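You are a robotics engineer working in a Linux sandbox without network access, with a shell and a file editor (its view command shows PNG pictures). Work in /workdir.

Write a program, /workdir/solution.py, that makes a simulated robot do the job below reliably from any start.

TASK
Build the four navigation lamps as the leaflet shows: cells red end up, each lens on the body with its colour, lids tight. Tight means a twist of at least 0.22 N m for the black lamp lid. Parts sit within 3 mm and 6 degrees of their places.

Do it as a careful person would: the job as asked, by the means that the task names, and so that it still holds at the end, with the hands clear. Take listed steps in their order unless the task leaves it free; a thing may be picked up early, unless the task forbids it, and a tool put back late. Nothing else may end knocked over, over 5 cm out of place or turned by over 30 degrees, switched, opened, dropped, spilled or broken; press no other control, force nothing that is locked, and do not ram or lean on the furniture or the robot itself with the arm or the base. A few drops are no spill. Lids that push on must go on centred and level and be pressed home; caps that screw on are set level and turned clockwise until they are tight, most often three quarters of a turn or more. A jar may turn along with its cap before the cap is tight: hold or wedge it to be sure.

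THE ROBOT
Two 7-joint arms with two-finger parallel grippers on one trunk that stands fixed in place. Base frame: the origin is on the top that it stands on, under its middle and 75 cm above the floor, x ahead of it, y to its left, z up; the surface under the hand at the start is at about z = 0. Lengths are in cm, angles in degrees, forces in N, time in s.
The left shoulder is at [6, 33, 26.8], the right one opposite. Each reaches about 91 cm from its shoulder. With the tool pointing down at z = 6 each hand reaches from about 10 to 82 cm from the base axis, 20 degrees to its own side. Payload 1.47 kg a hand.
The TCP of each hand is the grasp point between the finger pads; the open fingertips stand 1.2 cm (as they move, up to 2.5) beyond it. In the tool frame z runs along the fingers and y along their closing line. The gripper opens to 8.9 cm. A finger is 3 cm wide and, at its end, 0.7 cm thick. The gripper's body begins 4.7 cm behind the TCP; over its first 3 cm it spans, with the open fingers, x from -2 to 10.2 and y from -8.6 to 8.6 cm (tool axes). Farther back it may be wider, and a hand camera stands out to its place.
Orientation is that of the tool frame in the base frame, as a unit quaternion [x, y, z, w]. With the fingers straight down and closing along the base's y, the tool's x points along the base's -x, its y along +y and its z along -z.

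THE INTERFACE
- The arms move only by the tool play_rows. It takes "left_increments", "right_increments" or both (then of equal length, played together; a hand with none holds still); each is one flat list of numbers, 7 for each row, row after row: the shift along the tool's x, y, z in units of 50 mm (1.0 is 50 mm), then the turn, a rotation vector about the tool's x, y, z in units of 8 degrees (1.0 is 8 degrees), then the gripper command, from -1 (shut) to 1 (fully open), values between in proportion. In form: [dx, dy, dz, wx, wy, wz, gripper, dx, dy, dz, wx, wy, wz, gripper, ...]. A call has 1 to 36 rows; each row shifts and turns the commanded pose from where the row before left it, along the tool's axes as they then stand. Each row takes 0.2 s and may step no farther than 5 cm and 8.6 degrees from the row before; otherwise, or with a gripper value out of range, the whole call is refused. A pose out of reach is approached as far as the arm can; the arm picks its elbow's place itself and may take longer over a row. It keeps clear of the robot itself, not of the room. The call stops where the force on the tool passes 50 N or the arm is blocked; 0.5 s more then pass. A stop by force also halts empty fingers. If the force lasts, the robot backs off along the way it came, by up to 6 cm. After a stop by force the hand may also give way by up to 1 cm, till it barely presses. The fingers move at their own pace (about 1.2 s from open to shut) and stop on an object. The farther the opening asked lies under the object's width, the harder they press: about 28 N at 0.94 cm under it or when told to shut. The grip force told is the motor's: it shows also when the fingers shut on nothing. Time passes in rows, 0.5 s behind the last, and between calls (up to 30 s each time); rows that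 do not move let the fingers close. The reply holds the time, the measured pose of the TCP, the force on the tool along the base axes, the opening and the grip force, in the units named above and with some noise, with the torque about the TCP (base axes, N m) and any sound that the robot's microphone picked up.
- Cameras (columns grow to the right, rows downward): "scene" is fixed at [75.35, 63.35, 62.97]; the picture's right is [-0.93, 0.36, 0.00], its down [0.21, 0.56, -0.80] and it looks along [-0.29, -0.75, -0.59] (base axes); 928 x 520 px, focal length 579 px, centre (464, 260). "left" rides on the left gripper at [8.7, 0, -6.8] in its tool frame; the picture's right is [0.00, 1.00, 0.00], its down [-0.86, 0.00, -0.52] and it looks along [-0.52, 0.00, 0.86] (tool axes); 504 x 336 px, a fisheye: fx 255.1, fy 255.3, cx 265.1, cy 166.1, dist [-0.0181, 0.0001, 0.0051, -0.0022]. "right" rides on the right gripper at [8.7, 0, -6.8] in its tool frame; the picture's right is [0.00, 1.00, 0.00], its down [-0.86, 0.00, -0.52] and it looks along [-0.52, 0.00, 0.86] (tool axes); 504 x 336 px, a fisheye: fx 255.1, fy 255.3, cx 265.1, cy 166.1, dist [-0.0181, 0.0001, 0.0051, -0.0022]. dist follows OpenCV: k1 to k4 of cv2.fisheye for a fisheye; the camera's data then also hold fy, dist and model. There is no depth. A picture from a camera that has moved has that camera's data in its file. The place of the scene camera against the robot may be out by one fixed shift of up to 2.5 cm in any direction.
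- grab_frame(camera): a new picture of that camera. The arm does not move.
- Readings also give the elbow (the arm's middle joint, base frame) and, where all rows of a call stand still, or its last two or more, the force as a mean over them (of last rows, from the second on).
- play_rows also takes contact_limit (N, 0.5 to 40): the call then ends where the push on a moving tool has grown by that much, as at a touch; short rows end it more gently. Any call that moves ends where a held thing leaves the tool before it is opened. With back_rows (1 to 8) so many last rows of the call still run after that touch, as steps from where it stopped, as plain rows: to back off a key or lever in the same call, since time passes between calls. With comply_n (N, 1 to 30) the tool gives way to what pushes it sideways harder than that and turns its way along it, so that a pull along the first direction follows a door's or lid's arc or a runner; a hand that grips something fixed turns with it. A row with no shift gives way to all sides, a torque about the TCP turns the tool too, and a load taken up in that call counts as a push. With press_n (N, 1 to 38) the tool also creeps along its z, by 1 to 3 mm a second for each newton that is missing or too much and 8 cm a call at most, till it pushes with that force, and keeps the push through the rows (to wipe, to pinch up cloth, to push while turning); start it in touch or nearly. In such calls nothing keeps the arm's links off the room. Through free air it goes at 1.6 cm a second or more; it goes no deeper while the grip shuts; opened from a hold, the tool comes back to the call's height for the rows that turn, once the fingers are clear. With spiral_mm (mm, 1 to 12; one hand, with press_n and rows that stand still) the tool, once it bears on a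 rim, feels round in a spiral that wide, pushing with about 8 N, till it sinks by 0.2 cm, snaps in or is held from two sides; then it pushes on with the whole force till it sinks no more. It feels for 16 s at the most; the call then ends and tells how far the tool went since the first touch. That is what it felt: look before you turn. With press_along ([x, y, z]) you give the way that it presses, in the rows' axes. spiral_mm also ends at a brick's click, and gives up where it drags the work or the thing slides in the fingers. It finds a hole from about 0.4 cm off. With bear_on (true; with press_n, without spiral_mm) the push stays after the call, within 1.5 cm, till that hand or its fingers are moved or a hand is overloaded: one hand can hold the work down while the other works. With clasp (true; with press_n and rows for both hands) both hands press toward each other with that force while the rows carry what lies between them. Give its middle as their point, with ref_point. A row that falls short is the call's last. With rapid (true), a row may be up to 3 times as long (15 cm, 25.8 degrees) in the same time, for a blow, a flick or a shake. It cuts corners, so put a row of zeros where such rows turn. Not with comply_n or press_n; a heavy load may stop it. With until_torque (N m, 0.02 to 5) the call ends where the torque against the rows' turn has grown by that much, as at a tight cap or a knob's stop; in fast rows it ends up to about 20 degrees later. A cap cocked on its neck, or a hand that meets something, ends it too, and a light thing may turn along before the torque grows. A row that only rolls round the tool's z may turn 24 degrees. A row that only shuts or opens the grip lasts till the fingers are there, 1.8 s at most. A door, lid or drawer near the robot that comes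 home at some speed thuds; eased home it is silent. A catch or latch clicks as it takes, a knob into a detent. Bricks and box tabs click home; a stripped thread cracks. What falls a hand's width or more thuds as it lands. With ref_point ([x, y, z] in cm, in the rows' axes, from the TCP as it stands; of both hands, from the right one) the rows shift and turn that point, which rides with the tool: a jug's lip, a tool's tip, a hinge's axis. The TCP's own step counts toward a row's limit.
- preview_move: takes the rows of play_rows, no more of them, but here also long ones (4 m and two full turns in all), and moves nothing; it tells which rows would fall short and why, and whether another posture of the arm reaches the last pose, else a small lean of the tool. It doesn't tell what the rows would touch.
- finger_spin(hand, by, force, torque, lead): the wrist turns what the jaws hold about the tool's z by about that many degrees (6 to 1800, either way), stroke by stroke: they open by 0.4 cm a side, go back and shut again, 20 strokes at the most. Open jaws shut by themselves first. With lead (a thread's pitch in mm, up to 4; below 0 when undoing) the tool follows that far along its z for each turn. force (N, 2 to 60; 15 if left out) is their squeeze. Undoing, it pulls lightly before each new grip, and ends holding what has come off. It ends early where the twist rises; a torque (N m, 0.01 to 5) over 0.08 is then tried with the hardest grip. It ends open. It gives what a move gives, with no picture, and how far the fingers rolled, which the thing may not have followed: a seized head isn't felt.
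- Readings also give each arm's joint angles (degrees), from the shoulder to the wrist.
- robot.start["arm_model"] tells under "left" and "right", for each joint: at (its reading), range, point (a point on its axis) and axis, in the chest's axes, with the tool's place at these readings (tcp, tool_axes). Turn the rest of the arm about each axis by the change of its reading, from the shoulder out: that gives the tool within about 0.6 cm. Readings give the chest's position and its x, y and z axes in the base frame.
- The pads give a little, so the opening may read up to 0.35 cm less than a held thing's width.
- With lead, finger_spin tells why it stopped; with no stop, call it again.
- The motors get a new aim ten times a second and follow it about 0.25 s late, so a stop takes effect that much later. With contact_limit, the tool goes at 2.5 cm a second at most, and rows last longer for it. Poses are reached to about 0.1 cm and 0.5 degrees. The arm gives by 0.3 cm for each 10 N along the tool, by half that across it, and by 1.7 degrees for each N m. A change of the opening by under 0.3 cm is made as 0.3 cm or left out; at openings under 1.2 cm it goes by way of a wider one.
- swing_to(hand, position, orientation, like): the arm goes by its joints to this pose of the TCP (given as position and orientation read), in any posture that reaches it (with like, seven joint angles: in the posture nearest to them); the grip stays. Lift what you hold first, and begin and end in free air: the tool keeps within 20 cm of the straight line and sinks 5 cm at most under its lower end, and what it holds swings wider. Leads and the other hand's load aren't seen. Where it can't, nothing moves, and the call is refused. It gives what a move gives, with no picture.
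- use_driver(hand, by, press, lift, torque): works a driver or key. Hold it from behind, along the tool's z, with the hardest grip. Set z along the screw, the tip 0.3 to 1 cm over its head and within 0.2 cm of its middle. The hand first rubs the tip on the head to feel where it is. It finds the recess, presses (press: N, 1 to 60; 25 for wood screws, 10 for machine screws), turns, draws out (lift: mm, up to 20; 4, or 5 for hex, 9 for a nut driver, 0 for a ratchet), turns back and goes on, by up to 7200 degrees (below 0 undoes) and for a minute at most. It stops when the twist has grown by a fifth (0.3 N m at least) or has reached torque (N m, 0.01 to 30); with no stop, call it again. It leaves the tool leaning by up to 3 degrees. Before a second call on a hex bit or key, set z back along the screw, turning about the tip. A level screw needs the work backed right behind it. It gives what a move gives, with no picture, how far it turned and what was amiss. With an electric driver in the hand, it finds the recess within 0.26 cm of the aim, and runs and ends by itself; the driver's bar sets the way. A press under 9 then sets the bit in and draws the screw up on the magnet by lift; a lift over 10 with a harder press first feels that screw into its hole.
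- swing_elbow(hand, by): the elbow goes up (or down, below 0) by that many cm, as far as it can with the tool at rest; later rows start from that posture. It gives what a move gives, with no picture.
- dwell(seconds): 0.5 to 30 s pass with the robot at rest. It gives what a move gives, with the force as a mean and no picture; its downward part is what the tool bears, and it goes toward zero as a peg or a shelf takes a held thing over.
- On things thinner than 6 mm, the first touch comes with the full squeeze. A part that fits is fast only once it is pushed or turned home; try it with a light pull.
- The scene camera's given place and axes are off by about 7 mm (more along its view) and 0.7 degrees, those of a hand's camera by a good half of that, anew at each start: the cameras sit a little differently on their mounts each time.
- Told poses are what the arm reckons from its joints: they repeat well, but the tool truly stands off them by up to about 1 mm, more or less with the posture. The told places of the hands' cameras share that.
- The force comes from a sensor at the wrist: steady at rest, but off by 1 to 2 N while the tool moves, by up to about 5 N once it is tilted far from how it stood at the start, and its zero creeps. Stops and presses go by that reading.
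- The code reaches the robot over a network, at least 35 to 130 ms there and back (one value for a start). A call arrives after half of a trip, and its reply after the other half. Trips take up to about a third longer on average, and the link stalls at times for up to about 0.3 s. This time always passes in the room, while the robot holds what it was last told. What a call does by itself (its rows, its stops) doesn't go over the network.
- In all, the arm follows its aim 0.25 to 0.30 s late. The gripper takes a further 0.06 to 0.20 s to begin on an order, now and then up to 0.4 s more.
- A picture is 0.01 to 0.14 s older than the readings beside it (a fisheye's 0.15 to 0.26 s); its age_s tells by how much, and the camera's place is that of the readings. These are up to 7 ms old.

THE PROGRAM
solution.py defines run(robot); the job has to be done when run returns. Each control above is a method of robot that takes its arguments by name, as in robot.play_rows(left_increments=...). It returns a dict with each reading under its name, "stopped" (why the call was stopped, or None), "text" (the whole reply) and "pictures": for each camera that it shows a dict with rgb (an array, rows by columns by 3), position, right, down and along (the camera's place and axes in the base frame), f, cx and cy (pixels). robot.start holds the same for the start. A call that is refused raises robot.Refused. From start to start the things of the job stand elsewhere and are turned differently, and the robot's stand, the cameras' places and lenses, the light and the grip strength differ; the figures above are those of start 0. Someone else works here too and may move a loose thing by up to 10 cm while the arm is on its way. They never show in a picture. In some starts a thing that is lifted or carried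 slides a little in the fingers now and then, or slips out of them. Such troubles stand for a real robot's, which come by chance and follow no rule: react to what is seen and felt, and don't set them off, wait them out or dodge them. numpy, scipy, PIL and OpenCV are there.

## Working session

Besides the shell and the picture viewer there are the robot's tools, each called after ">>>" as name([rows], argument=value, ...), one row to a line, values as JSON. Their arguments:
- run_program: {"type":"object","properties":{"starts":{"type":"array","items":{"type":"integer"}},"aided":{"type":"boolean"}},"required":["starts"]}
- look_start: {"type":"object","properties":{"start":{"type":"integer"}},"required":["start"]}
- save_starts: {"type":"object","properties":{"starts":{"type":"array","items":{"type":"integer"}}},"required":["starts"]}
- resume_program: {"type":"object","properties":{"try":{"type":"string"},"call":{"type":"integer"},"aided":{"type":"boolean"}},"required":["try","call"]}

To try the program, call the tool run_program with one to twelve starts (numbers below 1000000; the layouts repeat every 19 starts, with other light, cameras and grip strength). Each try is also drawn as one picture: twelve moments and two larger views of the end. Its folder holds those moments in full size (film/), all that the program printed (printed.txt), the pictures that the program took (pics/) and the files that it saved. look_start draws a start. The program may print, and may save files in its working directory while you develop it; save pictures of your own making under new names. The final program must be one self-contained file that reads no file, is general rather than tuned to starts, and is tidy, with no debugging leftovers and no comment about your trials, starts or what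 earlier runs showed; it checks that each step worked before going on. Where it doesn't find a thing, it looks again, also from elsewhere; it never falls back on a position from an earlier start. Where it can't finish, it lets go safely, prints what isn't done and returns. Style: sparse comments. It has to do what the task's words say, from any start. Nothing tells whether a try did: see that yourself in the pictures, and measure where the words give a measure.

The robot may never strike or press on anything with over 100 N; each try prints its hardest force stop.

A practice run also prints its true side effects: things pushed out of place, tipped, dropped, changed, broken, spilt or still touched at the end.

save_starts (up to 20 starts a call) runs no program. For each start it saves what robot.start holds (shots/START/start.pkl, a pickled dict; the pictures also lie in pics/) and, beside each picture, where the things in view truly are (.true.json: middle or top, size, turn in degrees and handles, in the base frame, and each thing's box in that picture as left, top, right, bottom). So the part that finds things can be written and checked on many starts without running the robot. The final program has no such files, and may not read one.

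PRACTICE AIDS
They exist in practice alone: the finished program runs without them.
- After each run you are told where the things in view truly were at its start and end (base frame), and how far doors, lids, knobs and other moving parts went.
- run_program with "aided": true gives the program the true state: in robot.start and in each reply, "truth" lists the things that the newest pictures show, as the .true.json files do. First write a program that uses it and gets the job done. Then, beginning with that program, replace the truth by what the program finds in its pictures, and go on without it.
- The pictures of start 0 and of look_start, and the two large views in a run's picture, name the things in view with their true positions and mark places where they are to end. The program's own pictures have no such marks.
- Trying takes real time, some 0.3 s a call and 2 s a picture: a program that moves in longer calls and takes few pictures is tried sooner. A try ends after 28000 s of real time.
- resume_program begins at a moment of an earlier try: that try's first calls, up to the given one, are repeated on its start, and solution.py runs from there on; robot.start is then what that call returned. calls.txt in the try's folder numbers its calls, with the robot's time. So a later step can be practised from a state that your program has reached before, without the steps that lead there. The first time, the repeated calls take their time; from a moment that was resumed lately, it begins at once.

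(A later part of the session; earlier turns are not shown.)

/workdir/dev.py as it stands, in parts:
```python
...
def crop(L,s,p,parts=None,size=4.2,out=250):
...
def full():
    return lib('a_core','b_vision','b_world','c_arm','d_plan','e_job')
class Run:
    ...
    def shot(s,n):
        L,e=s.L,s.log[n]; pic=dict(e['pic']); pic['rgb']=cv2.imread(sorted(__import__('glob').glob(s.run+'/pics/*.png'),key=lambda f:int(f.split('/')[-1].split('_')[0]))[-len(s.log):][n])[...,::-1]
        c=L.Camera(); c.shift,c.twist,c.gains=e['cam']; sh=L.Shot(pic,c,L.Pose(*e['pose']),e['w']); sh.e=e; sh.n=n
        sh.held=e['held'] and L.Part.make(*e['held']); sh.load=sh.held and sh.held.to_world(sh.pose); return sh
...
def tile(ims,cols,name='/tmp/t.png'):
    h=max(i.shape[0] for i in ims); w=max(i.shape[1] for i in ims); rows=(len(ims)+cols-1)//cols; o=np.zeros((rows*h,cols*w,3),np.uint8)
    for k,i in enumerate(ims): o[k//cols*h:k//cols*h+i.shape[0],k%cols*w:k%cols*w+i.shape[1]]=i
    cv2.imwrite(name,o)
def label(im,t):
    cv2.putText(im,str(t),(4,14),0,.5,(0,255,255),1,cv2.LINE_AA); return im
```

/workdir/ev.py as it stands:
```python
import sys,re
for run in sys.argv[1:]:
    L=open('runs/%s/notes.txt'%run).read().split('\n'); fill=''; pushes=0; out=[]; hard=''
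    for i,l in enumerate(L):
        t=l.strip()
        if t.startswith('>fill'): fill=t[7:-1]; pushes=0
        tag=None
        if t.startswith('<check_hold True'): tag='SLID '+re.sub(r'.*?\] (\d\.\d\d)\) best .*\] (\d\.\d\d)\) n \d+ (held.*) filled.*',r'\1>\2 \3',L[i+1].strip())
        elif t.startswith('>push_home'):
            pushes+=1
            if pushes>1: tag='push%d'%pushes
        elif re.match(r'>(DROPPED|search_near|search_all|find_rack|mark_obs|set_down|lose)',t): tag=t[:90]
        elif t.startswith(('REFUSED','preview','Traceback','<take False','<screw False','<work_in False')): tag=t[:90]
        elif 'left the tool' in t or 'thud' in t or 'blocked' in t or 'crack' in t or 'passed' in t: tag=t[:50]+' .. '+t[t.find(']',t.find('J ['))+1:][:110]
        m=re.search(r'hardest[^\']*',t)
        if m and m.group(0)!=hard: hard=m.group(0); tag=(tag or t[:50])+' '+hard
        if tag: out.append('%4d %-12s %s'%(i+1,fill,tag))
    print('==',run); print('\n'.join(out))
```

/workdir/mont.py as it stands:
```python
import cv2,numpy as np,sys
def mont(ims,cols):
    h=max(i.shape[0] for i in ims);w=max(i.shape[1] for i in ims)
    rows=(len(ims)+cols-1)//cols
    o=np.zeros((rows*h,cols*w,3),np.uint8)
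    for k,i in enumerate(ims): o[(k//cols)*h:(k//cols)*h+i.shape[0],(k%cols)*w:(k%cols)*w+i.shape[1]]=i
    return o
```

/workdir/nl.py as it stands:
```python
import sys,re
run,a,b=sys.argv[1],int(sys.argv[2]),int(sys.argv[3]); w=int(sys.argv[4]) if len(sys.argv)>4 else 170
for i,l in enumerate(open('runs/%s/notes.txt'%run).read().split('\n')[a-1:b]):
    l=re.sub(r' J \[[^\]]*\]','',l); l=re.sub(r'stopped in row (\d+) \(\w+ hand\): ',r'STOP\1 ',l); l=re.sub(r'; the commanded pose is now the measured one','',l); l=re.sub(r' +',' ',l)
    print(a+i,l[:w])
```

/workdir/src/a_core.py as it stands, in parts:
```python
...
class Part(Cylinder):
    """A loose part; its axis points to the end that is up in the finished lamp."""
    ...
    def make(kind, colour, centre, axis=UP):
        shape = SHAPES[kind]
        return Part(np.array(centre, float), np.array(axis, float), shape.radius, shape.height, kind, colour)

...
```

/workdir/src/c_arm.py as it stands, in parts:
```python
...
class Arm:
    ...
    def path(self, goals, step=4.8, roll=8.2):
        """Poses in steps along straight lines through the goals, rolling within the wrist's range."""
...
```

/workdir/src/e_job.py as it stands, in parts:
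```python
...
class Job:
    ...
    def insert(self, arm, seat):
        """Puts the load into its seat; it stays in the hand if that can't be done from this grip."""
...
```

>>> run_program(starts=[22,23,25,27,28,30,31,35,24,19], aided=true)

```text
start 22: the program ran to its end; ended at 1028 s after 576 calls; force stops 0; side effects: none; picture: runs/023_start22/film.png
truly, at the start (base frame, cm): lamp rack middle [52.8, -1.8, 5.5], turned 88.0 degrees; blue cell middle [55.0, -36.5, 3.4], turned 90.0 degrees; blue cell middle [55.0, -31.5, 3.4], turned 90.0 degrees; blue cell middle [55.0, -26.5, 3.4], turned 90.0 degrees; blue cell middle [55.0, -21.5, 3.4], turned 90.0 degrees; blue cell middle [50.0, -36.5, 3.4], turned 90.0 degrees; blue cell middle [50.0, -31.5, 3.4], turned 90.0 degrees; blue cell middle [50.0, -26.5, 3.4], turned 90.0 degrees; blue cell middle [50.0, -21.5, 3.4], turned 90.0 degrees; white led ring middle [44.2, -34.0, 1.6], turned 90.0 degrees; white led ring middle [43.4, -19.5, 1.6], turned 73.0 degrees; white led ring middle [28.9, -36.4, 0.7], turned -84.0 degrees; white led ring middle [33.6, -20.6, 1.3], turned 65.0 degrees; yellow lens middle [46.5, 25.0, 3.2], turned 90.0 degrees; white lens middle [38.0, 16.2, 3.2], turned 90.0 degrees; red lens middle [25.3, 25.5, 2.3], turned -120.0 degrees
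truly, at the end (base frame, cm): lamp rack middle [52.8, -1.7, 5.5], turned 88.0 degrees; yellow lens middle [47.1, -7.5, 7.5], turned 60.0 degrees; white lens middle [47.5, 4.4, 7.5], turned 93.0 degrees; red lens middle [57.2, -7.9, 7.5], turned -165.0 degrees; green lens middle [57.5, 4.1, 7.5], turned 75.0 degrees; black lamp lid middle [57.1, -7.9, 10.7], turned 154.0 degrees; black lamp lid middle [47.5, 4.4, 10.7], turned 160.0 degrees; black lamp lid middle [57.5, 4.1, 10.7], turned -121.0 degrees; black lamp lid middle [47.1, -7.6, 10.7], turned 150.0 degrees; cell board middle [47.5, -29.0, 1.3], turned 90.0 degrees; lens board middle [47.5, 25.0, 0.5], turned 90.0 degrees; used spark plug middle [37.6, 64.5, 4.5], turned 0.0 degrees; used spark plug middle [34.0, 64.5, 4.5], turned 0.0 degrees; spark plug block middle [37.6, 64.5, 1.5], turned 0.0 degrees
All four lamps are built.
filled 20 {'take': 28, 'search_near': 7, 'search_all': 0, 'find_rack': 2, 'lose': 0, 'set_down': 0, 'push_home': 21} slid 0 left 0 swings 11 cpu 32

start 23: the program ran to its end; ended at 1201 s after 681 calls; force stops 0; side effects: none; picture: runs/023_start23/film.png
truly, at the start (base frame, cm): lamp rack middle [56.7, -2.5, 5.5], turned 88.0 degrees; blue cell middle [69.6, -33.0, 2.5], turned 88.0 degrees; blue cell middle [70.6, -28.2, 2.5], turned 76.0 degrees; blue cell middle [66.5, -24.4, 2.5], turned -45.0 degrees; blue cell middle [59.5, -21.9, 3.4], turned 90.0 degrees; blue cell middle [54.5, -36.8, 3.4], turned 90.0 degrees; blue cell middle [54.5, -31.8, 3.4], turned 90.0 degrees; blue cell middle [54.5, -26.8, 3.4], turned 90.0 degrees; blue cell middle [54.5, -21.8, 3.4], turned 90.0 degrees; white led ring middle [48.7, -34.3, 1.6], turned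 90.0 degrees; white led ring middle [49.5, -21.1, 1.6], turned 99.0 degrees; white led ring middle [30.8, -28.3, 0.7], turned 57.0 degrees; white led ring middle [42.0, -21.2, 1.6], turned 17.0 degrees; yellow lens middle [51.0, 24.7, 3.2], turned 90.0 degrees; white lens middle [42.5, 15.9, 3.2], turned 90.0 degrees; red lens middle [42.5, 24.7, 3.2], turned 90.0 degrees
truly, at the end (base frame, cm): lamp rack middle [56.7, -2.6, 5.5], turned 88.0 degrees; white led ring middle [51.4, 3.7, 7.7], turned 129.0 degrees; yellow lens middle [50.9, -8.3, 7.5], turned 59.0 degrees; white lens middle [51.4, 3.7, 7.5], turned 90.0 degrees; red lens middle [61.0, -8.8, 7.5], turned 180.0 degrees; green lens middle [61.4, 3.2, 7.5], turned 67.0 degrees; black lamp lid middle [61.4, 3.3, 10.7], turned 180.0 degrees; black lamp lid middle [56.0, -6.2, 2.2], turned 101.0 degrees; black lamp lid middle [60.9, -8.7, 10.7], turned 157.0 degrees; black lamp lid middle [50.9, -8.3, 10.7], turned 166.0 degrees; cell board middle [52.0, -29.3, 1.3], turned 90.0 degrees; lens board middle [52.0, 24.7, 0.5], turned 90.0 degrees; lamp leaflet middle [25.8, 1.7, 13.3], turned 90.0 degrees
Stopped: a lid could not be fitted
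Not fitted: 1 x lid
filled 19 {'take': 39, 'search_near': 5, 'search_all': 0, 'find_rack': 4, 'lose': 1, 'set_down': 3, 'push_home': 24} slid 1 left 0 swings 15 cpu 37

start 25: the program ran to its end; ended at 1037 s after 588 calls; force stops 0; side effects: none; picture: runs/023_start25/film.png
truly, at the start (base frame, cm): lamp rack middle [56.5, 3.2, 5.5], turned 92.0 degrees; blue cell middle [60.0, -31.5, 3.4], turned 90.0 degrees; blue cell middle [60.0, -26.5, 3.4], turned 90.0 degrees; blue cell middle [69.4, -21.8, 2.5], turned -153.0 degrees; blue cell middle [60.0, -16.5, 3.4], turned 90.0 degrees; blue cell middle [55.0, -31.5, 3.4], turned 90.0 degrees; blue cell middle [55.0, -26.5, 3.4], turned 90.0 degrees; blue cell middle [55.0, -21.5, 3.4], turned 90.0 degrees; blue cell middle [55.0, -16.5, 3.4], turned 90.0 degrees; white led ring middle [49.2, -29.0, 1.6], turned 90.0 degrees; white led ring middle [49.2, -19.0, 1.6], turned 90.0 degrees; white led ring middle [34.1, -30.9, 0.7], turned -3.0 degrees; white led ring middle [40.2, -12.8, 1.6], turned 85.0 degrees; yellow lens middle [51.5, 30.0, 3.2], turned 90.0 degrees; white lens middle [43.0, 21.2, 3.2], turned 90.0 degrees; red lens middle [43.0, 30.0, 3.2], turned 90.0 degrees
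truly, at the end (base frame, cm): lamp rack middle [56.5, 3.2, 5.5], turned 92.0 degrees; yellow lens middle [51.3, -2.9, 7.5], turned 60.0 degrees; white lens middle [50.8, 9.1, 7.5], turned 74.0 degrees; red lens middle [61.3, -2.6, 7.5], turned 60.0 degrees; green lens middle [60.8, 9.4, 7.5], turned 72.0 degrees; black lamp lid middle [50.8, 9.0, 10.7], turned 157.0 degrees; black lamp lid middle [60.8, 9.4, 10.7], turned -125.0 degrees; black lamp lid middle [51.2, -3.0, 10.7], turned 145.0 degrees; black lamp lid middle [61.2, -2.6, 10.7], turned 155.0 degrees; lens board middle [52.5, 30.0, 0.5], turned 90.0 degrees; cell board middle [52.5, -24.0, 1.3], turned 90.0 degrees; used spark plug middle [39.0, 69.5, 4.5], turned 0.0 degrees; used spark plug middle [42.6, 69.5, 4.5], turned 0.0 degrees; spark plug block middle [42.6, 69.5, 1.5], turned 0.0 degrees; lamp leaflet middle [26.1, -4.8, 13.3], turned 90.0 degrees
All four lamps are built.
filled 20 {'take': 26, 'search_near': 4, 'search_all': 0, 'find_rack': 3, 'lose': 0, 'set_down': 2, 'push_home': 22} slid 0 left 0 swings 17 cpu 32

start 27: the program ran to its end; ended at 1060 s after 584 calls; force stops 0; side effects: none; picture: runs/023_start27/film.png
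truly, at the start (base frame, cm): lamp rack middle [60.9, -1.8, 5.5], turned 87.0 degrees; blue cell middle [60.0, -36.5, 3.4], turned 90.0 degrees; blue cell middle [60.0, -31.5, 3.4], turned 90.0 degrees; blue cell middle [60.0, -26.5, 3.4], turned 90.0 degrees; blue cell middle [60.0, -21.5, 3.4], turned 90.0 degrees; blue cell middle [55.0, -36.5, 3.4], turned 90.0 degrees; blue cell middle [55.0, -31.5, 3.4], turned 90.0 degrees; blue cell middle [55.0, -26.5, 3.4], turned 90.0 degrees; blue cell middle [55.0, -21.5, 3.4], turned 90.0 degrees; white led ring middle [49.2, -34.0, 1.6], turned 90.0 degrees; white led ring middle [49.1, -22.2, 1.6], turned -139.0 degrees; white led ring middle [41.7, -17.5, 1.6], turned 29.0 degrees; white led ring middle [42.7, -24.0, 1.6], turned 90.0 degrees; yellow lens middle [51.5, 25.0, 3.2], turned 90.0 degrees; white lens middle [38.9, 12.1, 2.8], turned -44.0 degrees; red lens middle [43.0, 25.0, 3.2], turned 90.0 degrees
truly, at the end (base frame, cm): lamp rack middle [60.8, -1.7, 5.5], turned 87.0 degrees; white led ring middle [55.7, 4.5, 7.7], turned 44.0 degrees; yellow lens middle [55.0, -7.4, 7.5], turned 60.0 degrees; white lens middle [55.7, 4.5, 7.5], turned -104.0 degrees; red lens middle [65.1, -7.9, 7.5], turned 60.0 degrees; green lens middle [65.7, 4.0, 7.5], turned 75.0 degrees; black lamp lid middle [65.6, 4.0, 10.7], turned 178.0 degrees; black lamp lid middle [64.8, 9.7, 2.2], turned 137.0 degrees; black lamp lid middle [55.0, -7.4, 10.7], turned 104.0 degrees; black lamp lid middle [65.0, -8.0, 10.7], turned 154.0 degrees; cell board middle [52.5, -29.0, 1.3], turned 90.0 degrees; lens board middle [52.5, 25.0, 0.5], turned 90.0 degrees; plug tester hood middle [18.2, 75.0, 12.7], turned to -0.0 degrees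 (shut 0.0, open 100.0); lamp leaflet middle [24.5, -2.5, 13.3], turned 90.0 degrees
truly, parts that move: plug tester hood turns from 0 (shut) to 100 (open) degrees: -0 at the start, -0 to -0 on the way, -0 at the end
Stopped: a lid could not be fitted
Not fitted: 1 x lid
filled 19 {'take': 27, 'search_near': 5, 'search_all': 0, 'find_rack': 4, 'lose': 1, 'set_down': 3, 'push_home': 20} slid 0 left 0 swings 18 cpu 35

start 28: the program ran to its end; ended at 1155 s after 654 calls; force stops 0; side effects: none; picture: runs/023_start28/film.png
truly, at the start (base frame, cm): lamp rack middle [54.5, -2.7, 5.5], turned 86.0 degrees; blue cell middle [70.7, -32.5, 2.5], turned -94.0 degrees; blue cell middle [60.0, -31.5, 3.4], turned 90.0 degrees; blue cell middle [60.0, -26.5, 3.4], turned 90.0 degrees; blue cell middle [60.0, -21.5, 3.4], turned 90.0 degrees; blue cell middle [55.0, -36.5, 3.4], turned 90.0 degrees; blue cell middle [55.0, -31.5, 3.4], turned 90.0 degrees; blue cell middle [55.0, -26.5, 3.4], turned 90.0 degrees; blue cell middle [49.6, -18.5, 3.4], turned 26.0 degrees; white led ring middle [49.2, -34.0, 1.6], turned 90.0 degrees; white led ring middle [49.2, -24.0, 1.6], turned 90.0 degrees; white led ring middle [38.8, -16.8, 1.3], turned -43.0 degrees; white led ring middle [33.8, -29.6, 0.7], turned -74.0 degrees; yellow lens middle [51.5, 25.0, 3.2], turned 90.0 degrees; white lens middle [40.2, 15.5, 3.2], turned 91.0 degrees; red lens middle [33.4, 26.2, 2.3], turned -27.0 degrees
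truly, at the end (base frame, cm): lamp rack middle [54.3, -2.5, 5.5], turned 85.0 degrees; yellow lens middle [48.3, -8.0, 7.5], turned 55.0 degrees; white lens middle [49.3, 3.9, 7.5], turned 92.0 degrees; red lens middle [58.2, -8.9, 7.5], turned -73.0 degrees; green lens middle [59.4, 3.1, 7.5], turned 76.0 degrees; black lamp lid middle [59.3, 3.0, 10.7], turned 178.0 degrees; black lamp lid middle [49.3, 4.0, 10.7], turned 146.0 degrees; black lamp lid middle [48.2, -8.0, 10.7], turned -46.0 degrees; black lamp lid middle [58.2, -8.9, 10.7], turned 171.0 degrees; cell board middle [52.5, -29.0, 1.3], turned 90.0 degrees; lens board middle [52.5, 25.0, 0.5], turned 90.0 degrees; used spark plug middle [39.0, 64.5, 4.5], turned 0.0 degrees; used spark plug middle [42.6, 64.5, 4.5], turned 0.0 degrees; spark plug block middle [42.6, 64.5, 1.5], turned 0.0 degrees; plug tester hood middle [18.2, 75.0, 12.7], turned to -0.0 degrees (shut 0.0, open 100.0); lamp leaflet middle [24.5, -2.5, 13.3], turned 90.0 degrees
truly, parts that move: plug tester hood turns from 0 (shut) to 100 (open) degrees: -0 at the start, -0 to -0 on the way, -0 at the end
All four lamps are built.
filled 20 {'take': 28, 'search_near': 6, 'search_all': 0, 'find_rack': 2, 'lose': 0, 'set_down': 3, 'push_home': 33} slid 4 left 1 swings 12 cpu 41

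start 30: the program ran to its end; ended at 1030 s after 600 calls; force stops 0; side effects: none; picture: runs/023_start30/film.png
truly, at the start (base frame, cm): lamp rack middle [50.5, 2.3, 5.5], turned 89.0 degrees; blue cell middle [64.1, -29.5, 2.5], turned 125.0 degrees; blue cell middle [55.0, -26.5, 3.4], turned 90.0 degrees; blue cell middle [55.0, -21.5, 3.4], turned 90.0 degrees; blue cell middle [55.0, -16.5, 3.4], turned 90.0 degrees; blue cell middle [50.0, -31.5, 3.4], turned 90.0 degrees; blue cell middle [50.0, -26.5, 3.4], turned 90.0 degrees; blue cell middle [50.0, -21.5, 3.4], turned 90.0 degrees; blue cell middle [50.0, -16.5, 3.4], turned 90.0 degrees; white led ring middle [44.2, -29.0, 1.6], turned 90.0 degrees; white led ring middle [44.2, -19.0, 1.6], turned 90.0 degrees; white led ring middle [29.9, -34.2, 0.7], turned -30.0 degrees; white led ring middle [26.4, -27.2, 0.7], turned 42.0 degrees; yellow lens middle [46.5, 30.0, 3.2], turned 90.0 degrees; white lens middle [33.2, 18.1, 2.8], turned 146.0 degrees; red lens middle [38.0, 30.0, 3.2], turned 90.0 degrees
truly, at the end (base frame, cm): lamp rack middle [50.5, 2.3, 5.5], turned 89.0 degrees; yellow lens middle [45.0, -3.6, 7.5], turned 45.0 degrees; white lens middle [45.0, 8.3, 7.5], turned 102.0 degrees; red lens middle [54.9, -3.8, 7.5], turned 60.0 degrees; green lens middle [55.1, 8.3, 7.5], turned 75.0 degrees; black lamp lid middle [44.9, -3.6, 10.7], turned 166.0 degrees; black lamp lid middle [45.0, 8.4, 10.7], turned 19.0 degrees; black lamp lid middle [55.0, 8.3, 10.7], turned -179.0 degrees; black lamp lid middle [54.9, -3.7, 10.7], turned 154.0 degrees; lens board middle [47.5, 30.0, 0.5], turned 90.0 degrees; cell board middle [47.5, -24.0, 1.3], turned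 90.0 degrees
All four lamps are built.
filled 20 {'take': 26, 'search_near': 4, 'search_all': 0, 'find_rack': 3, 'lose': 0, 'set_down': 2, 'push_home': 24} slid 0 left 0 swings 17 cpu 31

start 31: the program ran to its end; ended at 1117 s after 628 calls; force stops 0; side effects: none; picture: runs/023_start31/film.png
truly, at the start (base frame, cm): lamp rack middle [56.3, -7.6, 5.5], turned 88.0 degrees; blue cell middle [60.0, -41.5, 3.4], turned 90.0 degrees; blue cell middle [60.0, -36.5, 3.4], turned 90.0 degrees; blue cell middle [60.0, -31.5, 3.4], turned 90.0 degrees; blue cell middle [60.0, -26.5, 3.4], turned 90.0 degrees; blue cell middle [55.0, -41.5, 3.4], turned 90.0 degrees; blue cell middle [55.0, -36.5, 3.4], turned 90.0 degrees; blue cell middle [55.0, -31.5, 3.4], turned 90.0 degrees; blue cell middle [49.7, -22.3, 3.4], turned -153.0 degrees; white led ring middle [49.2, -39.0, 1.6], turned 90.0 degrees; white led ring middle [49.8, -27.1, 1.6], turned -170.0 degrees; white led ring middle [32.7, -36.5, 0.7], turned -70.0 degrees; white led ring middle [38.9, -22.7, 1.4], turned -41.0 degrees; yellow lens middle [51.5, 20.0, 3.2], turned 90.0 degrees; white lens middle [43.9, 10.5, 3.2], turned 17.0 degrees; red lens middle [43.0, 20.0, 3.2], turned 90.0 degrees
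truly, at the end (base frame, cm): lamp rack middle [56.2, -7.6, 5.5], turned 88.0 degrees; yellow lens middle [50.5, -13.4, 7.5], turned 59.0 degrees; white lens middle [51.0, -1.4, 7.5], turned 17.0 degrees; red lens middle [60.5, -13.8, 7.5], turned 0.0 degrees; green lens middle [60.9, -1.9, 7.5], turned -165.0 degrees; black lamp lid middle [50.5, -13.4, 10.7], turned -145.0 degrees; black lamp lid middle [51.0, -1.4, 10.7], turned 146.0 degrees; black lamp lid middle [60.5, -13.8, 10.7], turned -104.0 degrees; black lamp lid middle [61.0, -1.8, 10.7], turned 179.0 degrees; cell board middle [52.5, -34.0, 1.3], turned 90.0 degrees; used spark plug middle [39.0, 59.5, 4.5], turned 0.0 degrees; used spark plug middle [42.6, 59.5, 4.5], turned 0.0 degrees; spark plug block middle [42.6, 59.5, 1.5], turned 0.0 degrees; lens board middle [52.5, 20.0, 0.5], turned 90.0 degrees; lamp leaflet middle [24.7, -9.3, 13.3], turned 90.0 degrees; plug tester hood middle [18.2, 70.0, 12.7], turned to -0.0 degrees (shut 0.0, open 100.0)
truly, parts that move: plug tester hood turns from 0 (shut) to 100 (open) degrees: -0 at the start, -0 to -0 on the way, -0 at the end
All four lamps are built.
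filled 20 {'take': 29, 'search_near': 5, 'search_all': 0, 'find_rack': 4, 'lose': 0, 'set_down': 5, 'push_home': 21} slid 0 left 1 swings 13 cpu 35

start 35: the program ran to its end; ended at 781 s after 450 calls; force stops 0; side effects: none; picture: runs/023_start35/film.png
truly, at the start (base frame, cm): lamp rack middle [51.0, -13.0, 5.5], turned 88.0 degrees; blue cell middle [55.0, -46.5, 3.4], turned 90.0 degrees; blue cell middle [55.0, -41.5, 3.4], turned 90.0 degrees; blue cell middle [55.0, -36.5, 3.4], turned 90.0 degrees; blue cell middle [55.0, -31.5, 3.4], turned 90.0 degrees; blue cell middle [50.0, -46.5, 3.4], turned 90.0 degrees; blue cell middle [50.0, -41.5, 3.4], turned 90.0 degrees; blue cell middle [50.0, -36.5, 3.4], turned 90.0 degrees; blue cell middle [43.1, -27.6, 3.4], turned -139.0 degrees; white led ring middle [44.2, -44.0, 1.6], turned 90.0 degrees; white led ring middle [44.2, -34.0, 1.6], turned 90.0 degrees; white led ring middle [27.7, -41.1, 0.7], turned 54.0 degrees; white led ring middle [31.7, -31.3, 0.7], turned 82.0 degrees; yellow lens middle [46.5, 15.0, 3.2], turned 90.0 degrees; white lens middle [26.4, 21.6, 2.3], turned -108.0 degrees; red lens middle [38.0, 15.0, 3.2], turned 90.0 degrees
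truly, at the end (base frame, cm): lamp rack middle [51.0, -13.0, 5.5], turned 88.0 degrees; blue cell middle [45.8, -5.7, 4.5], turned -167.0 degrees; blue cell middle [55.7, -8.4, 4.5], turned -167.0 degrees; blue cell middle [55.4, -17.9, 4.5], turned 178.0 degrees; blue cell middle [55.8, -6.0, 4.5], turned 178.0 degrees; blue cell middle [55.3, -20.4, 4.5], turned -151.0 degrees; blue cell middle [45.4, -17.6, 4.5], turned -168.0 degrees; blue cell middle [45.7, -8.0, 4.5], turned -168.0 degrees; blue cell middle [45.3, -20.0, 4.5], turned 2.0 degrees; white led ring middle [55.8, -7.2, 7.7], turned 120.0 degrees; white led ring middle [53.9, -11.4, 2.3], turned 117.0 degrees; white led ring middle [45.8, -6.8, 7.7], turned 67.0 degrees; white led ring middle [55.4, -19.2, 7.7], turned 96.0 degrees; yellow lens middle [46.5, 15.0, 3.2], turned 90.0 degrees; white lens middle [26.4, 21.6, 2.3], turned -108.0 degrees; red lens middle [38.0, 15.0, 3.2], turned 90.0 degrees
Stopped: a ring could not be fitted
Not fitted: 1 x ring, 4 x lens, 4 x lid
filled 11 {'take': 15, 'search_near': 2, 'search_all': 4, 'find_rack': 2, 'lose': 0, 'set_down': 2, 'push_home': 11} slid 0 left 0 swings 19 cpu 54

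start 24: the program ran to its end; ended at 1526 s after 880 calls; force stops 0; side effects: none; picture: runs/023_start24/film.png
truly, at the start (base frame, cm): lamp rack middle [57.6, 7.2, 5.5], turned -177.0 degrees; blue cell middle [69.7, -17.6, 2.5], turned -164.0 degrees; blue cell middle [60.0, -21.5, 3.4], turned 90.0 degrees; blue cell middle [66.6, -18.8, 2.5], turned -79.0 degrees; blue cell middle [60.0, -11.5, 3.4], turned 90.0 degrees; blue cell middle [55.0, -26.5, 3.4], turned 90.0 degrees; blue cell middle [55.0, -21.5, 3.4], turned 90.0 degrees; blue cell middle [55.0, -16.5, 3.4], turned 90.0 degrees; blue cell middle [55.0, -11.5, 3.4], turned 90.0 degrees; white led ring middle [49.2, -24.0, 1.6], turned 90.0 degrees; white led ring middle [49.2, -10.8, 1.6], turned 141.0 degrees; white led ring middle [42.7, -24.0, 1.6], turned 90.0 degrees; white led ring middle [33.8, -25.8, 0.7], turned 80.0 degrees; yellow lens middle [51.5, 35.0, 3.2], turned 90.0 degrees; white lens middle [40.1, 24.2, 3.2], turned 77.0 degrees; red lens middle [20.8, 35.5, 2.3], turned -58.0 degrees
truly, at the end (base frame, cm): lamp rack middle [57.5, 7.2, 5.5], turned -177.0 degrees; yellow lens middle [63.8, 2.1, 7.5], turned 60.0 degrees; white lens middle [51.8, 1.4, 7.5], turned 62.0 degrees; red lens middle [63.3, 12.0, 7.5], turned -98.0 degrees; green lens middle [51.3, 11.5, 7.5], turned 72.0 degrees; black lamp lid middle [51.8, 1.4, 10.7], turned 144.0 degrees; black lamp lid middle [63.3, 12.0, 10.7], turned 153.0 degrees; black lamp lid middle [51.3, 11.4, 10.7], turned 141.0 degrees; black lamp lid middle [63.8, 2.0, 10.7], turned 167.0 degrees; lens board middle [52.5, 35.0, 0.5], turned 90.0 degrees; cell board middle [52.5, -19.0, 1.3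], turned 90.0 degrees; lamp leaflet middle [24.2, 7.1, 13.3], turned 89.0 degrees; used spark plug middle [39.0, 74.5, 4.5], turned 0.0 degrees; used spark plug middle [42.6, 74.5, 4.5], turned 0.0 degrees; spark plug block middle [42.6, 74.5, 1.5], turned 0.0 degrees
All four lamps are built.
filled 20 {'take': 62, 'search_near': 11, 'search_all': 0, 'find_rack': 3, 'lose': 2, 'set_down': 3, 'push_home': 22} slid 1 left 0 swings 15 cpu 46

start 19: the program ran to its end; ended at 750 s after 445 calls; force stops 0; side effects: none; picture: runs/023_start19/film.png
truly, at the start (base frame, cm): lamp rack middle [49.6, -6.2, 5.5], turned -179.0 degrees; blue cell middle [55.0, -41.5, 3.4], turned 90.0 degrees; blue cell middle [55.0, -36.5, 3.4], turned 90.0 degrees; blue cell middle [55.0, -31.5, 3.4], turned 90.0 degrees; blue cell middle [55.0, -26.5, 3.4], turned 90.0 degrees; blue cell middle [50.0, -41.5, 3.4], turned 90.0 degrees; blue cell middle [50.0, -36.5, 3.4], turned 90.0 degrees; blue cell middle [50.0, -31.5, 3.4], turned 90.0 degrees; blue cell middle [50.0, -26.5, 3.4], turned 90.0 degrees; white led ring middle [44.2, -39.0, 1.6], turned 90.0 degrees; white led ring middle [44.3, -23.5, 1.6], turned -142.0 degrees; white led ring middle [33.5, -27.7, 1.2], turned 97.0 degrees; white led ring middle [36.2, -21.0, 1.2], turned 167.0 degrees; yellow lens middle [46.5, 20.0, 3.2], turned 90.0 degrees; white lens middle [27.7, 25.8, 2.3], turned -89.0 degrees; red lens middle [38.0, 20.0, 3.2], turned 90.0 degrees
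truly, at the end (base frame, cm): lamp rack middle [49.6, -6.2, 5.5], turned -179.0 degrees; blue cell middle [42.5, -11.8, 4.5], turned 147.0 degrees; blue cell middle [56.8, -1.6, 4.5], turned 91.0 degrees; blue cell middle [54.4, -1.6, 4.5], turned 91.0 degrees; blue cell middle [42.4, -1.8, 4.5], turned 91.0 degrees; blue cell middle [56.9, -11.6, 4.5], turned 106.0 degrees; blue cell middle [44.7, -1.8, 4.5], turned 91.0 degrees; blue cell middle [54.5, -11.6, 4.5], turned 91.0 degrees; blue cell middle [44.8, -11.8, 4.5], turned 76.0 degrees; white led ring middle [55.6, -1.6, 7.7], turned 120.0 degrees; white led ring middle [55.7, -11.6, 7.7], turned -128.0 degrees; white led ring middle [41.4, -6.3, 1.9], turned 33.0 degrees; white led ring middle [43.5, -1.8, 7.7], turned 121.0 degrees; yellow lens middle [46.5, 20.0, 3.2], turned 90.0 degrees; white lens middle [27.7, 25.8, 2.3], turned -89.0 degrees; red lens middle [38.0, 20.0, 3.2], turned 90.0 degrees
Stopped: a ring could not be fitted
Not fitted: 1 x ring, 4 x lens, 4 x lid
filled 11 {'take': 14, 'search_near': 2, 'search_all': 4, 'find_rack': 1, 'lose': 0, 'set_down': 1, 'push_home': 11} slid 1 left 1 swings 24 cpu 55
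```

```bash
cd /workdir; python ev.py 023_start23 023_start27 023_start35 023_start19 | grep -v "push[0-9]" | cut -c1-165 | awk '{k=$2" "$3" "$4" "$5" "$6; if(k==p){c++}else{if(c)print "   x"c+1; c=0; print}; p=k}'
```

```text
== 023_start23
 125 (cell 2 -1)  #82 r t168 P[57.18, -14.78, 18.68] y-143 l0 err No ..   ['heard: thud']
 127 (cell 2 -1)  >DROPPED cell P[57.18, -14.76, 18.77] y-143 l0 seat [61.29  2.1   2.02]
 129 (cell 2 -1)  >search_near (right [57.18, -14.76, 18.77])
 136 (cell 2 -1)  >find_rack (right (shot30 shot31 shot32))
 402 (cell 1 -1)  >set_down (left (cell 1 -1))
 604 (ring 1 0)   #302 r t503 P[50.89, -8.29, 15.38] y-150 l0 err No ..   ['heard: thud']
 606 (ring 1 0)   >DROPPED ring P[50.83, -8.37, 15.36] y-150 l0 seat [50.92 -8.31  7.1 ]
 608 (ring 1 0)   >search_near (right [50.83, -8.37, 15.36])
 615 (ring 1 0)   >find_rack (right (shot92 shot93 shot94))
 633 (ring 1 0)   <take False
   x12
 781 (ring 1 0)   >set_down (left (ring 1 0))
 785 (ring 1 0)   SLID 0.10>0.47 held ring[0.09, -0.01, 2.0]/[0.559, -0.0, 0.829]
 805 (ring 1 0)   >lose ((left ring[59.95, 34.04, 2.62]/[0.498, -0.867, -0.026] P[60.54, 33.07, 4.38] y120 l
 806 (ring 1 0)   >search_near (left [59.95, 34.04, 2.62])
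 815 (ring 1 0)   <take False
 841 (ring 1 0)   >set_down (left (ring 1 0))
 949 (lens 2 0)   >DROPPED lens P[61.26, 3.33, 16.95] y150 l0 seat [61.43  3.26  5.14]
 951 (lens 2 0)   >search_near (left [61.26, 3.33, 16.95])
 958 (lens 2 0)   >find_rack (left (shot146 shot147 shot148))
1169 (lid 2 0)    >DROPPED lid P[61.46, 3.07, 15.19] y-75 l0 seat [61.48  3.21  9.81]
1171 (lid 2 0)    >search_near (left [61.46, 3.07, 15.19])
1178 (lid 2 0)    >find_rack (left (shot174 shot175 shot176))
== 023_start27
  88 (cell 2 1)   >set_down (right (cell 2 1))
 122 (cell 2 1)   >DROPPED cell P[65.68, 5.21, 19.04] y87 l0 seat [65.66  5.22  2.1 ]
 124 (cell 2 1)   >search_near (left [65.68, 5.21, 19.04])
 131 (cell 2 1)   >find_rack (left (shot29 shot30 shot31))
 503 (ring 0 0)   #255 r t439 P[61.87, -10.72, 15.14] y-168 l0 err N ..   ['heard: thud']
 505 (ring 0 0)   >DROPPED ring P[61.82, -10.74, 15.16] y-168 l0 seat [65.11 -7.99  6.94]
 507 (ring 0 0)   >search_near (right [61.82, -10.74, 15.16])
 514 (ring 0 0)   >find_rack (right (shot80 shot81 shot82))
 537 (ring 0 0)   >lose ((right ring[41.63, -17.48, 1.44]/[0.0, 0.0, 1.0] P[41.69, -17.47, 3.52] y-120 l1 5.
 538 (ring 0 0)   >search_near (right [41.63, -17.48, 1.44])
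 547 (ring 0 0)   <take False
 823 (lens 3 0)   >DROPPED lens P[55.43, 4.58, 16.9] y165 l0 seat [55.64  4.56  5.29]
 825 (lens 3 0)   >search_near (left [55.43, 4.58, 16.9])
 837 (lens 3 0)   >find_rack (left (shot123 shot124 shot125))
 899 (lid 0 0)    >set_down (left (lid 0 0))
 987 (lid 2 0)    >DROPPED lid P[65.57, 3.93, 15.3] y-75 l1 seat [65.66  3.93  9.74]
 989 (lid 2 0)    >search_near (left [65.57, 3.93, 15.3])
 996 (lid 2 0)    >find_rack (left (shot143 shot144 shot145))
1080 (lid 1 0)    >set_down (left (lid 1 0))
== 023_start35
 205 (cell 0 -1)  >DROPPED cell P[55.31, -20.31, 18.99] y-92 l0 seat [ 55.3  -20.28   1.84]
 207 (cell 0 -1)  >search_near (right [55.31, -20.31, 18.99])
 214 (cell 0 -1)  >find_rack (right (shot40 shot41 shot42))
 391 (cell 1 -1)  >set_down (right (cell 1 -1))
   x2
 490 (ring 2 0)   #251 r t435 P[55.92, -7.09, 15.2] y-150 l0 err Non ..   ['heard: thud']
 492 (ring 2 0)   >DROPPED ring P[55.92, -7.16, 15.19] y-150 l0 seat [55.78 -7.09  6.9 ]
 494 (ring 2 0)   >search_near (right [55.92, -7.16, 15.19])
 501 (ring 2 0)   >find_rack (right (shot79 shot80 shot81))
 624 (ring 1 0)   >search_all (0)
 666 (ring 1 0)   >search_all (20)
 706 (ring 1 0)   >search_all (0)
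 740 (ring 1 0)   >search_all (20)
== 023_start19
 209 (cell 2 -1)  #119 r t205 P[55.01, -36.99, 19.02] y167 l0 err No ..  stopped in row 5 (right hand): the held thing left the tool; the commanded pose is now the m
 211 (cell 2 -1)  >DROPPED cell P[55.02, -36.98, 19.02] y167 l0 seat [ 54.39 -11.53   2.  ]
 213 (cell 2 -1)  >search_near (right [55.02, -36.98, 19.02])
 406 (cell 0 -1)  >set_down (right (cell 0 -1))
 410 (cell 0 -1)  SLID 0.40>0.56 held cell[-0.16, -0.03, 3.13]/[0.818, 0.001, -0.575]
 603 (ring 0 0)   >DROPPED ring P[43.63, -11.75, 15.35] y135 l0 seat [ 43.54 -11.72   6.98]
 605 (ring 0 0)   >search_near (left [43.63, -11.75, 15.35])
 612 (ring 0 0)   >find_rack (left (shot91 shot92 shot93))
 615 (ring 0 0)   >search_all (0)
 651 (ring 0 0)   >search_all (20)
 689 (ring 0 0)   >search_all (0)
 720 (ring 0 0)   >search_all (20)
```

```bash
cd /workdir && cat > /tmp/a.py <<'E'
import sys; sys.path.insert(0,'/workdir')
from dev import *
L=full()
ims=[]
for st,n0,kind,c in ((35,79,'ring',(53.9,-11.4,2.3)),(19,91,'ring',(41.4,-6.3,1.9)),(23,174,'lid',(56,-6.2,2.2)),(27,143,'lid',(64.8,9.7,2.2)),(23,92,'ring',None)):
  R=Run(L,'023_start%d'%st)
  if c is None:
      t=[t for t in R.log[n0]['truth'] if 'ring' in t['name']]; print(t); c=min((x['centre'] for x in t),key=lambda c:np.linalg.norm(np.array(c)-(51,-8,2)))
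  print(st,[(t['centre'],t['tilt']) for e in R.log[n0:n0+6] for t in e['truth'] if np.linalg.norm(np.array(t['centre'])-c)<1][:1],[p[2:] for p in R.log[n0+6]['parts'] if np.linalg.norm(p[2]-c)<2])
  for n in range(n0,n0+6):
     s=R.shot(n); p=L.Part.make(kind,'white',c)
     ims.append(label(crop(L,s,p,[],size=6),'%d %d'%(st,n)))
tile(ims,6)
E
python /tmp/a.py; python nl.py 023_start23 620 660 160
```

```text
35 [([53.9, -11.4, 2.3], 13)] []
19 [([41.4, -6.3, 1.9], 0)] []
23 [] [(array([56.06880932, -6.29579611,  2.42253424]), array([-0.01120671, -0.06670906, -0.99770953]))]
27 [] [(array([64.69509459,  9.3446872 ,  1.67183034]), array([ 0.14125302, -0.3966392 ,  0.90704186]))]
[{'name': 'white led ring', 'centre': [61.0, -8.7, 7.7], 'size': [3.8, 3.8, 1.3], 'yaw': 120.0, 'tilt': 0, 'foot_top_z': [7.0, 8.3]}, {'name': 'white led ring', 'centre': [51.4, 3.7, 7.7], 'size': [3.8, 3.8, 1.3], 'yaw': 129.0, 'tilt': 0, 'foot_top_z': [7.0, 8.3]}, {'name': 'white led ring', 'centre': [36.3, -14.1, 1.8], 'size': [3.8, 3.8, 1.3], 'yaw': 106.0, 'tilt': 122, 'foot_top_z': [-0.6, 4.3]}, {'name': 'white led ring', 'centre': [61.4, 3.3, 7.7], 'size': [3.8, 3.8, 1.3], 'yaw': 47.0, 'tilt': 0, 'foot_top_z': [7.0, 8.3]}]
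23 [([61.0, -8.7, 7.7], 0)] []
620  #313 shot95
621  #314 r t524 P[37.21, -14.36, 8.44] y180 l28 err [-0.05 -0.04 0.01] w 5.55 F [-0.4 -0.8 -0.1] 
622  #315 shot96
623  >refine (ring[36.3, -14.13, 1.82]/[-0.469, 0.092, -0.879] (shot95 shot96))
624  fit ring[36.28, -14.06, 1.88]/[-0.48, 0.147, -0.865] 0.46
625  fit ring[36.35, -14.07, 1.94]/[-0.469, 0.093, -0.878] 0.41
626  fit ring[36.34, -14.05, 1.92]/[-0.475, 0.11, -0.873] 0.44
627  fit ring[36.37, -14.05, 1.95]/[-0.3, 0.267, -0.916] 0.45
628  fit ring[36.36, -14.05, 1.95]/[-0.259, -0.034, -0.965] 0.46
629  fit ring[36.27, -14.05, 1.83]/[-0.613, -0.142, -0.777] 0.44
630  fit ring[36.27, -14.08, 1.86]/[-0.84, -0.042, -0.54] 0.88
631  fit ring[36.32, -14.04, 1.87]/[-0.604, 0.285, -0.745] 0.52
632  <refine ring[36.27, -14.08, 1.86]/[-0.84, -0.042, -0.54]
633  <take False
634  #316 r t526 P[39.96, -40.07, 26.04] y169 l0 err [-0.04 -0.07 0.04] w 5.55 F [-0.3 -0.5 -0.3] 
635  >take ((left ring[36.27, -14.08, 1.86]/[-0.84, -0.042, -0.54] P[37.16, -14.03, 3.58] y3 l27 5.58 0))
636  #318 l t532 P[35.94, -14.22, 15.2] y63 l0 err [-0.33 -0.14 0.1 ] w 5.59 F [-0.3 0.2 0.5] 
637  #319 shot97
638  #320 l t536 P[37.18, -14.03, 8.28] y3 l27 err [ 0.02 0. -0.08] w 5.59 F [-0.6 -0.3 0. ] 
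639  #321 shot98
640  >refine (ring[36.27, -14.08, 1.86]/[-0.84, -0.042, -0.54] (shot97 shot98))
641  fit ring[36.38, -14.13, 1.8]/[-0.837, -0.044, -0.546] 0.87
642  <refine ring[36.38, -14.13, 1.8]/[-0.837, -0.044, -0.546]
643  #322 l t539 P[37.34, -14.05, 4.07] y3 l27 err [0.08 0.03 0.55] w 5.59 F [-0.1 -0.1 -0.1] STOP12 the force on the tool changed by as much as was asked; the comm
644  #323 l t539 P[37.14, -14.01, 8.31] y3 l27 err [-0.02 0.02 -0.05] w 5.59 F [-0.4 0. -0.8] 
645  <take False
646  >take ((left ring[36.38, -14.13, 1.8]/[-0.837, -0.044, -0.546] P[37.26, -14.08, 3.52] y3 l27 5.58 0))
647  #325 l t543 P[36.42, -14.09, 15.13] y64 l0 err [0.04 0.04 0.03] w 5.59 F [0.1 0.1 0.2] 
648  #326 shot99
649  #327 l t546 P[37.24, -14.08, 8.27] y3 l27 err [-0.02 0. -0.03] w 5.59 F [-0.3 -0.1 0.2] 
650  #328 shot100
651  >refine (ring[36.38, -14.13, 1.8]/[-0.837, -0.044, -0.546] (shot99 shot100))
652  fit ring[36.33, -14.1, 1.75]/[-0.838, -0.044, -0.543] 0.58
653  fit ring[36.29, -14.11, 1.84]/[-0.835, -0.043, -0.548] 0.55
654  fit ring[36.33, -14.1, 1.75]/[-0.838, -0.045, -0.544] 0.58
655  fit ring[36.32, -14.07, 1.69]/[-0.689, 0.2, -0.696] 0.25
656  fit ring[36.24, -14.09, 1.67]/[-0.67, -0.063, -0.74] 0.40
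657  fit ring[36.29, -14.05, 1.54]/[-0.816, -0.265, -0.513] 0.39
658  fit ring[36.28, -14.07, 1.63]/[-0.945, -0.154, -0.289] 0.30
659  fit ring[36.23, -14.11, 1.61]/[-0.894, 0.159, -0.418] 0.34
660  <refine ring[36.33, -14.1, 1.75]/[-0.838, -0.045, -0.544]
```

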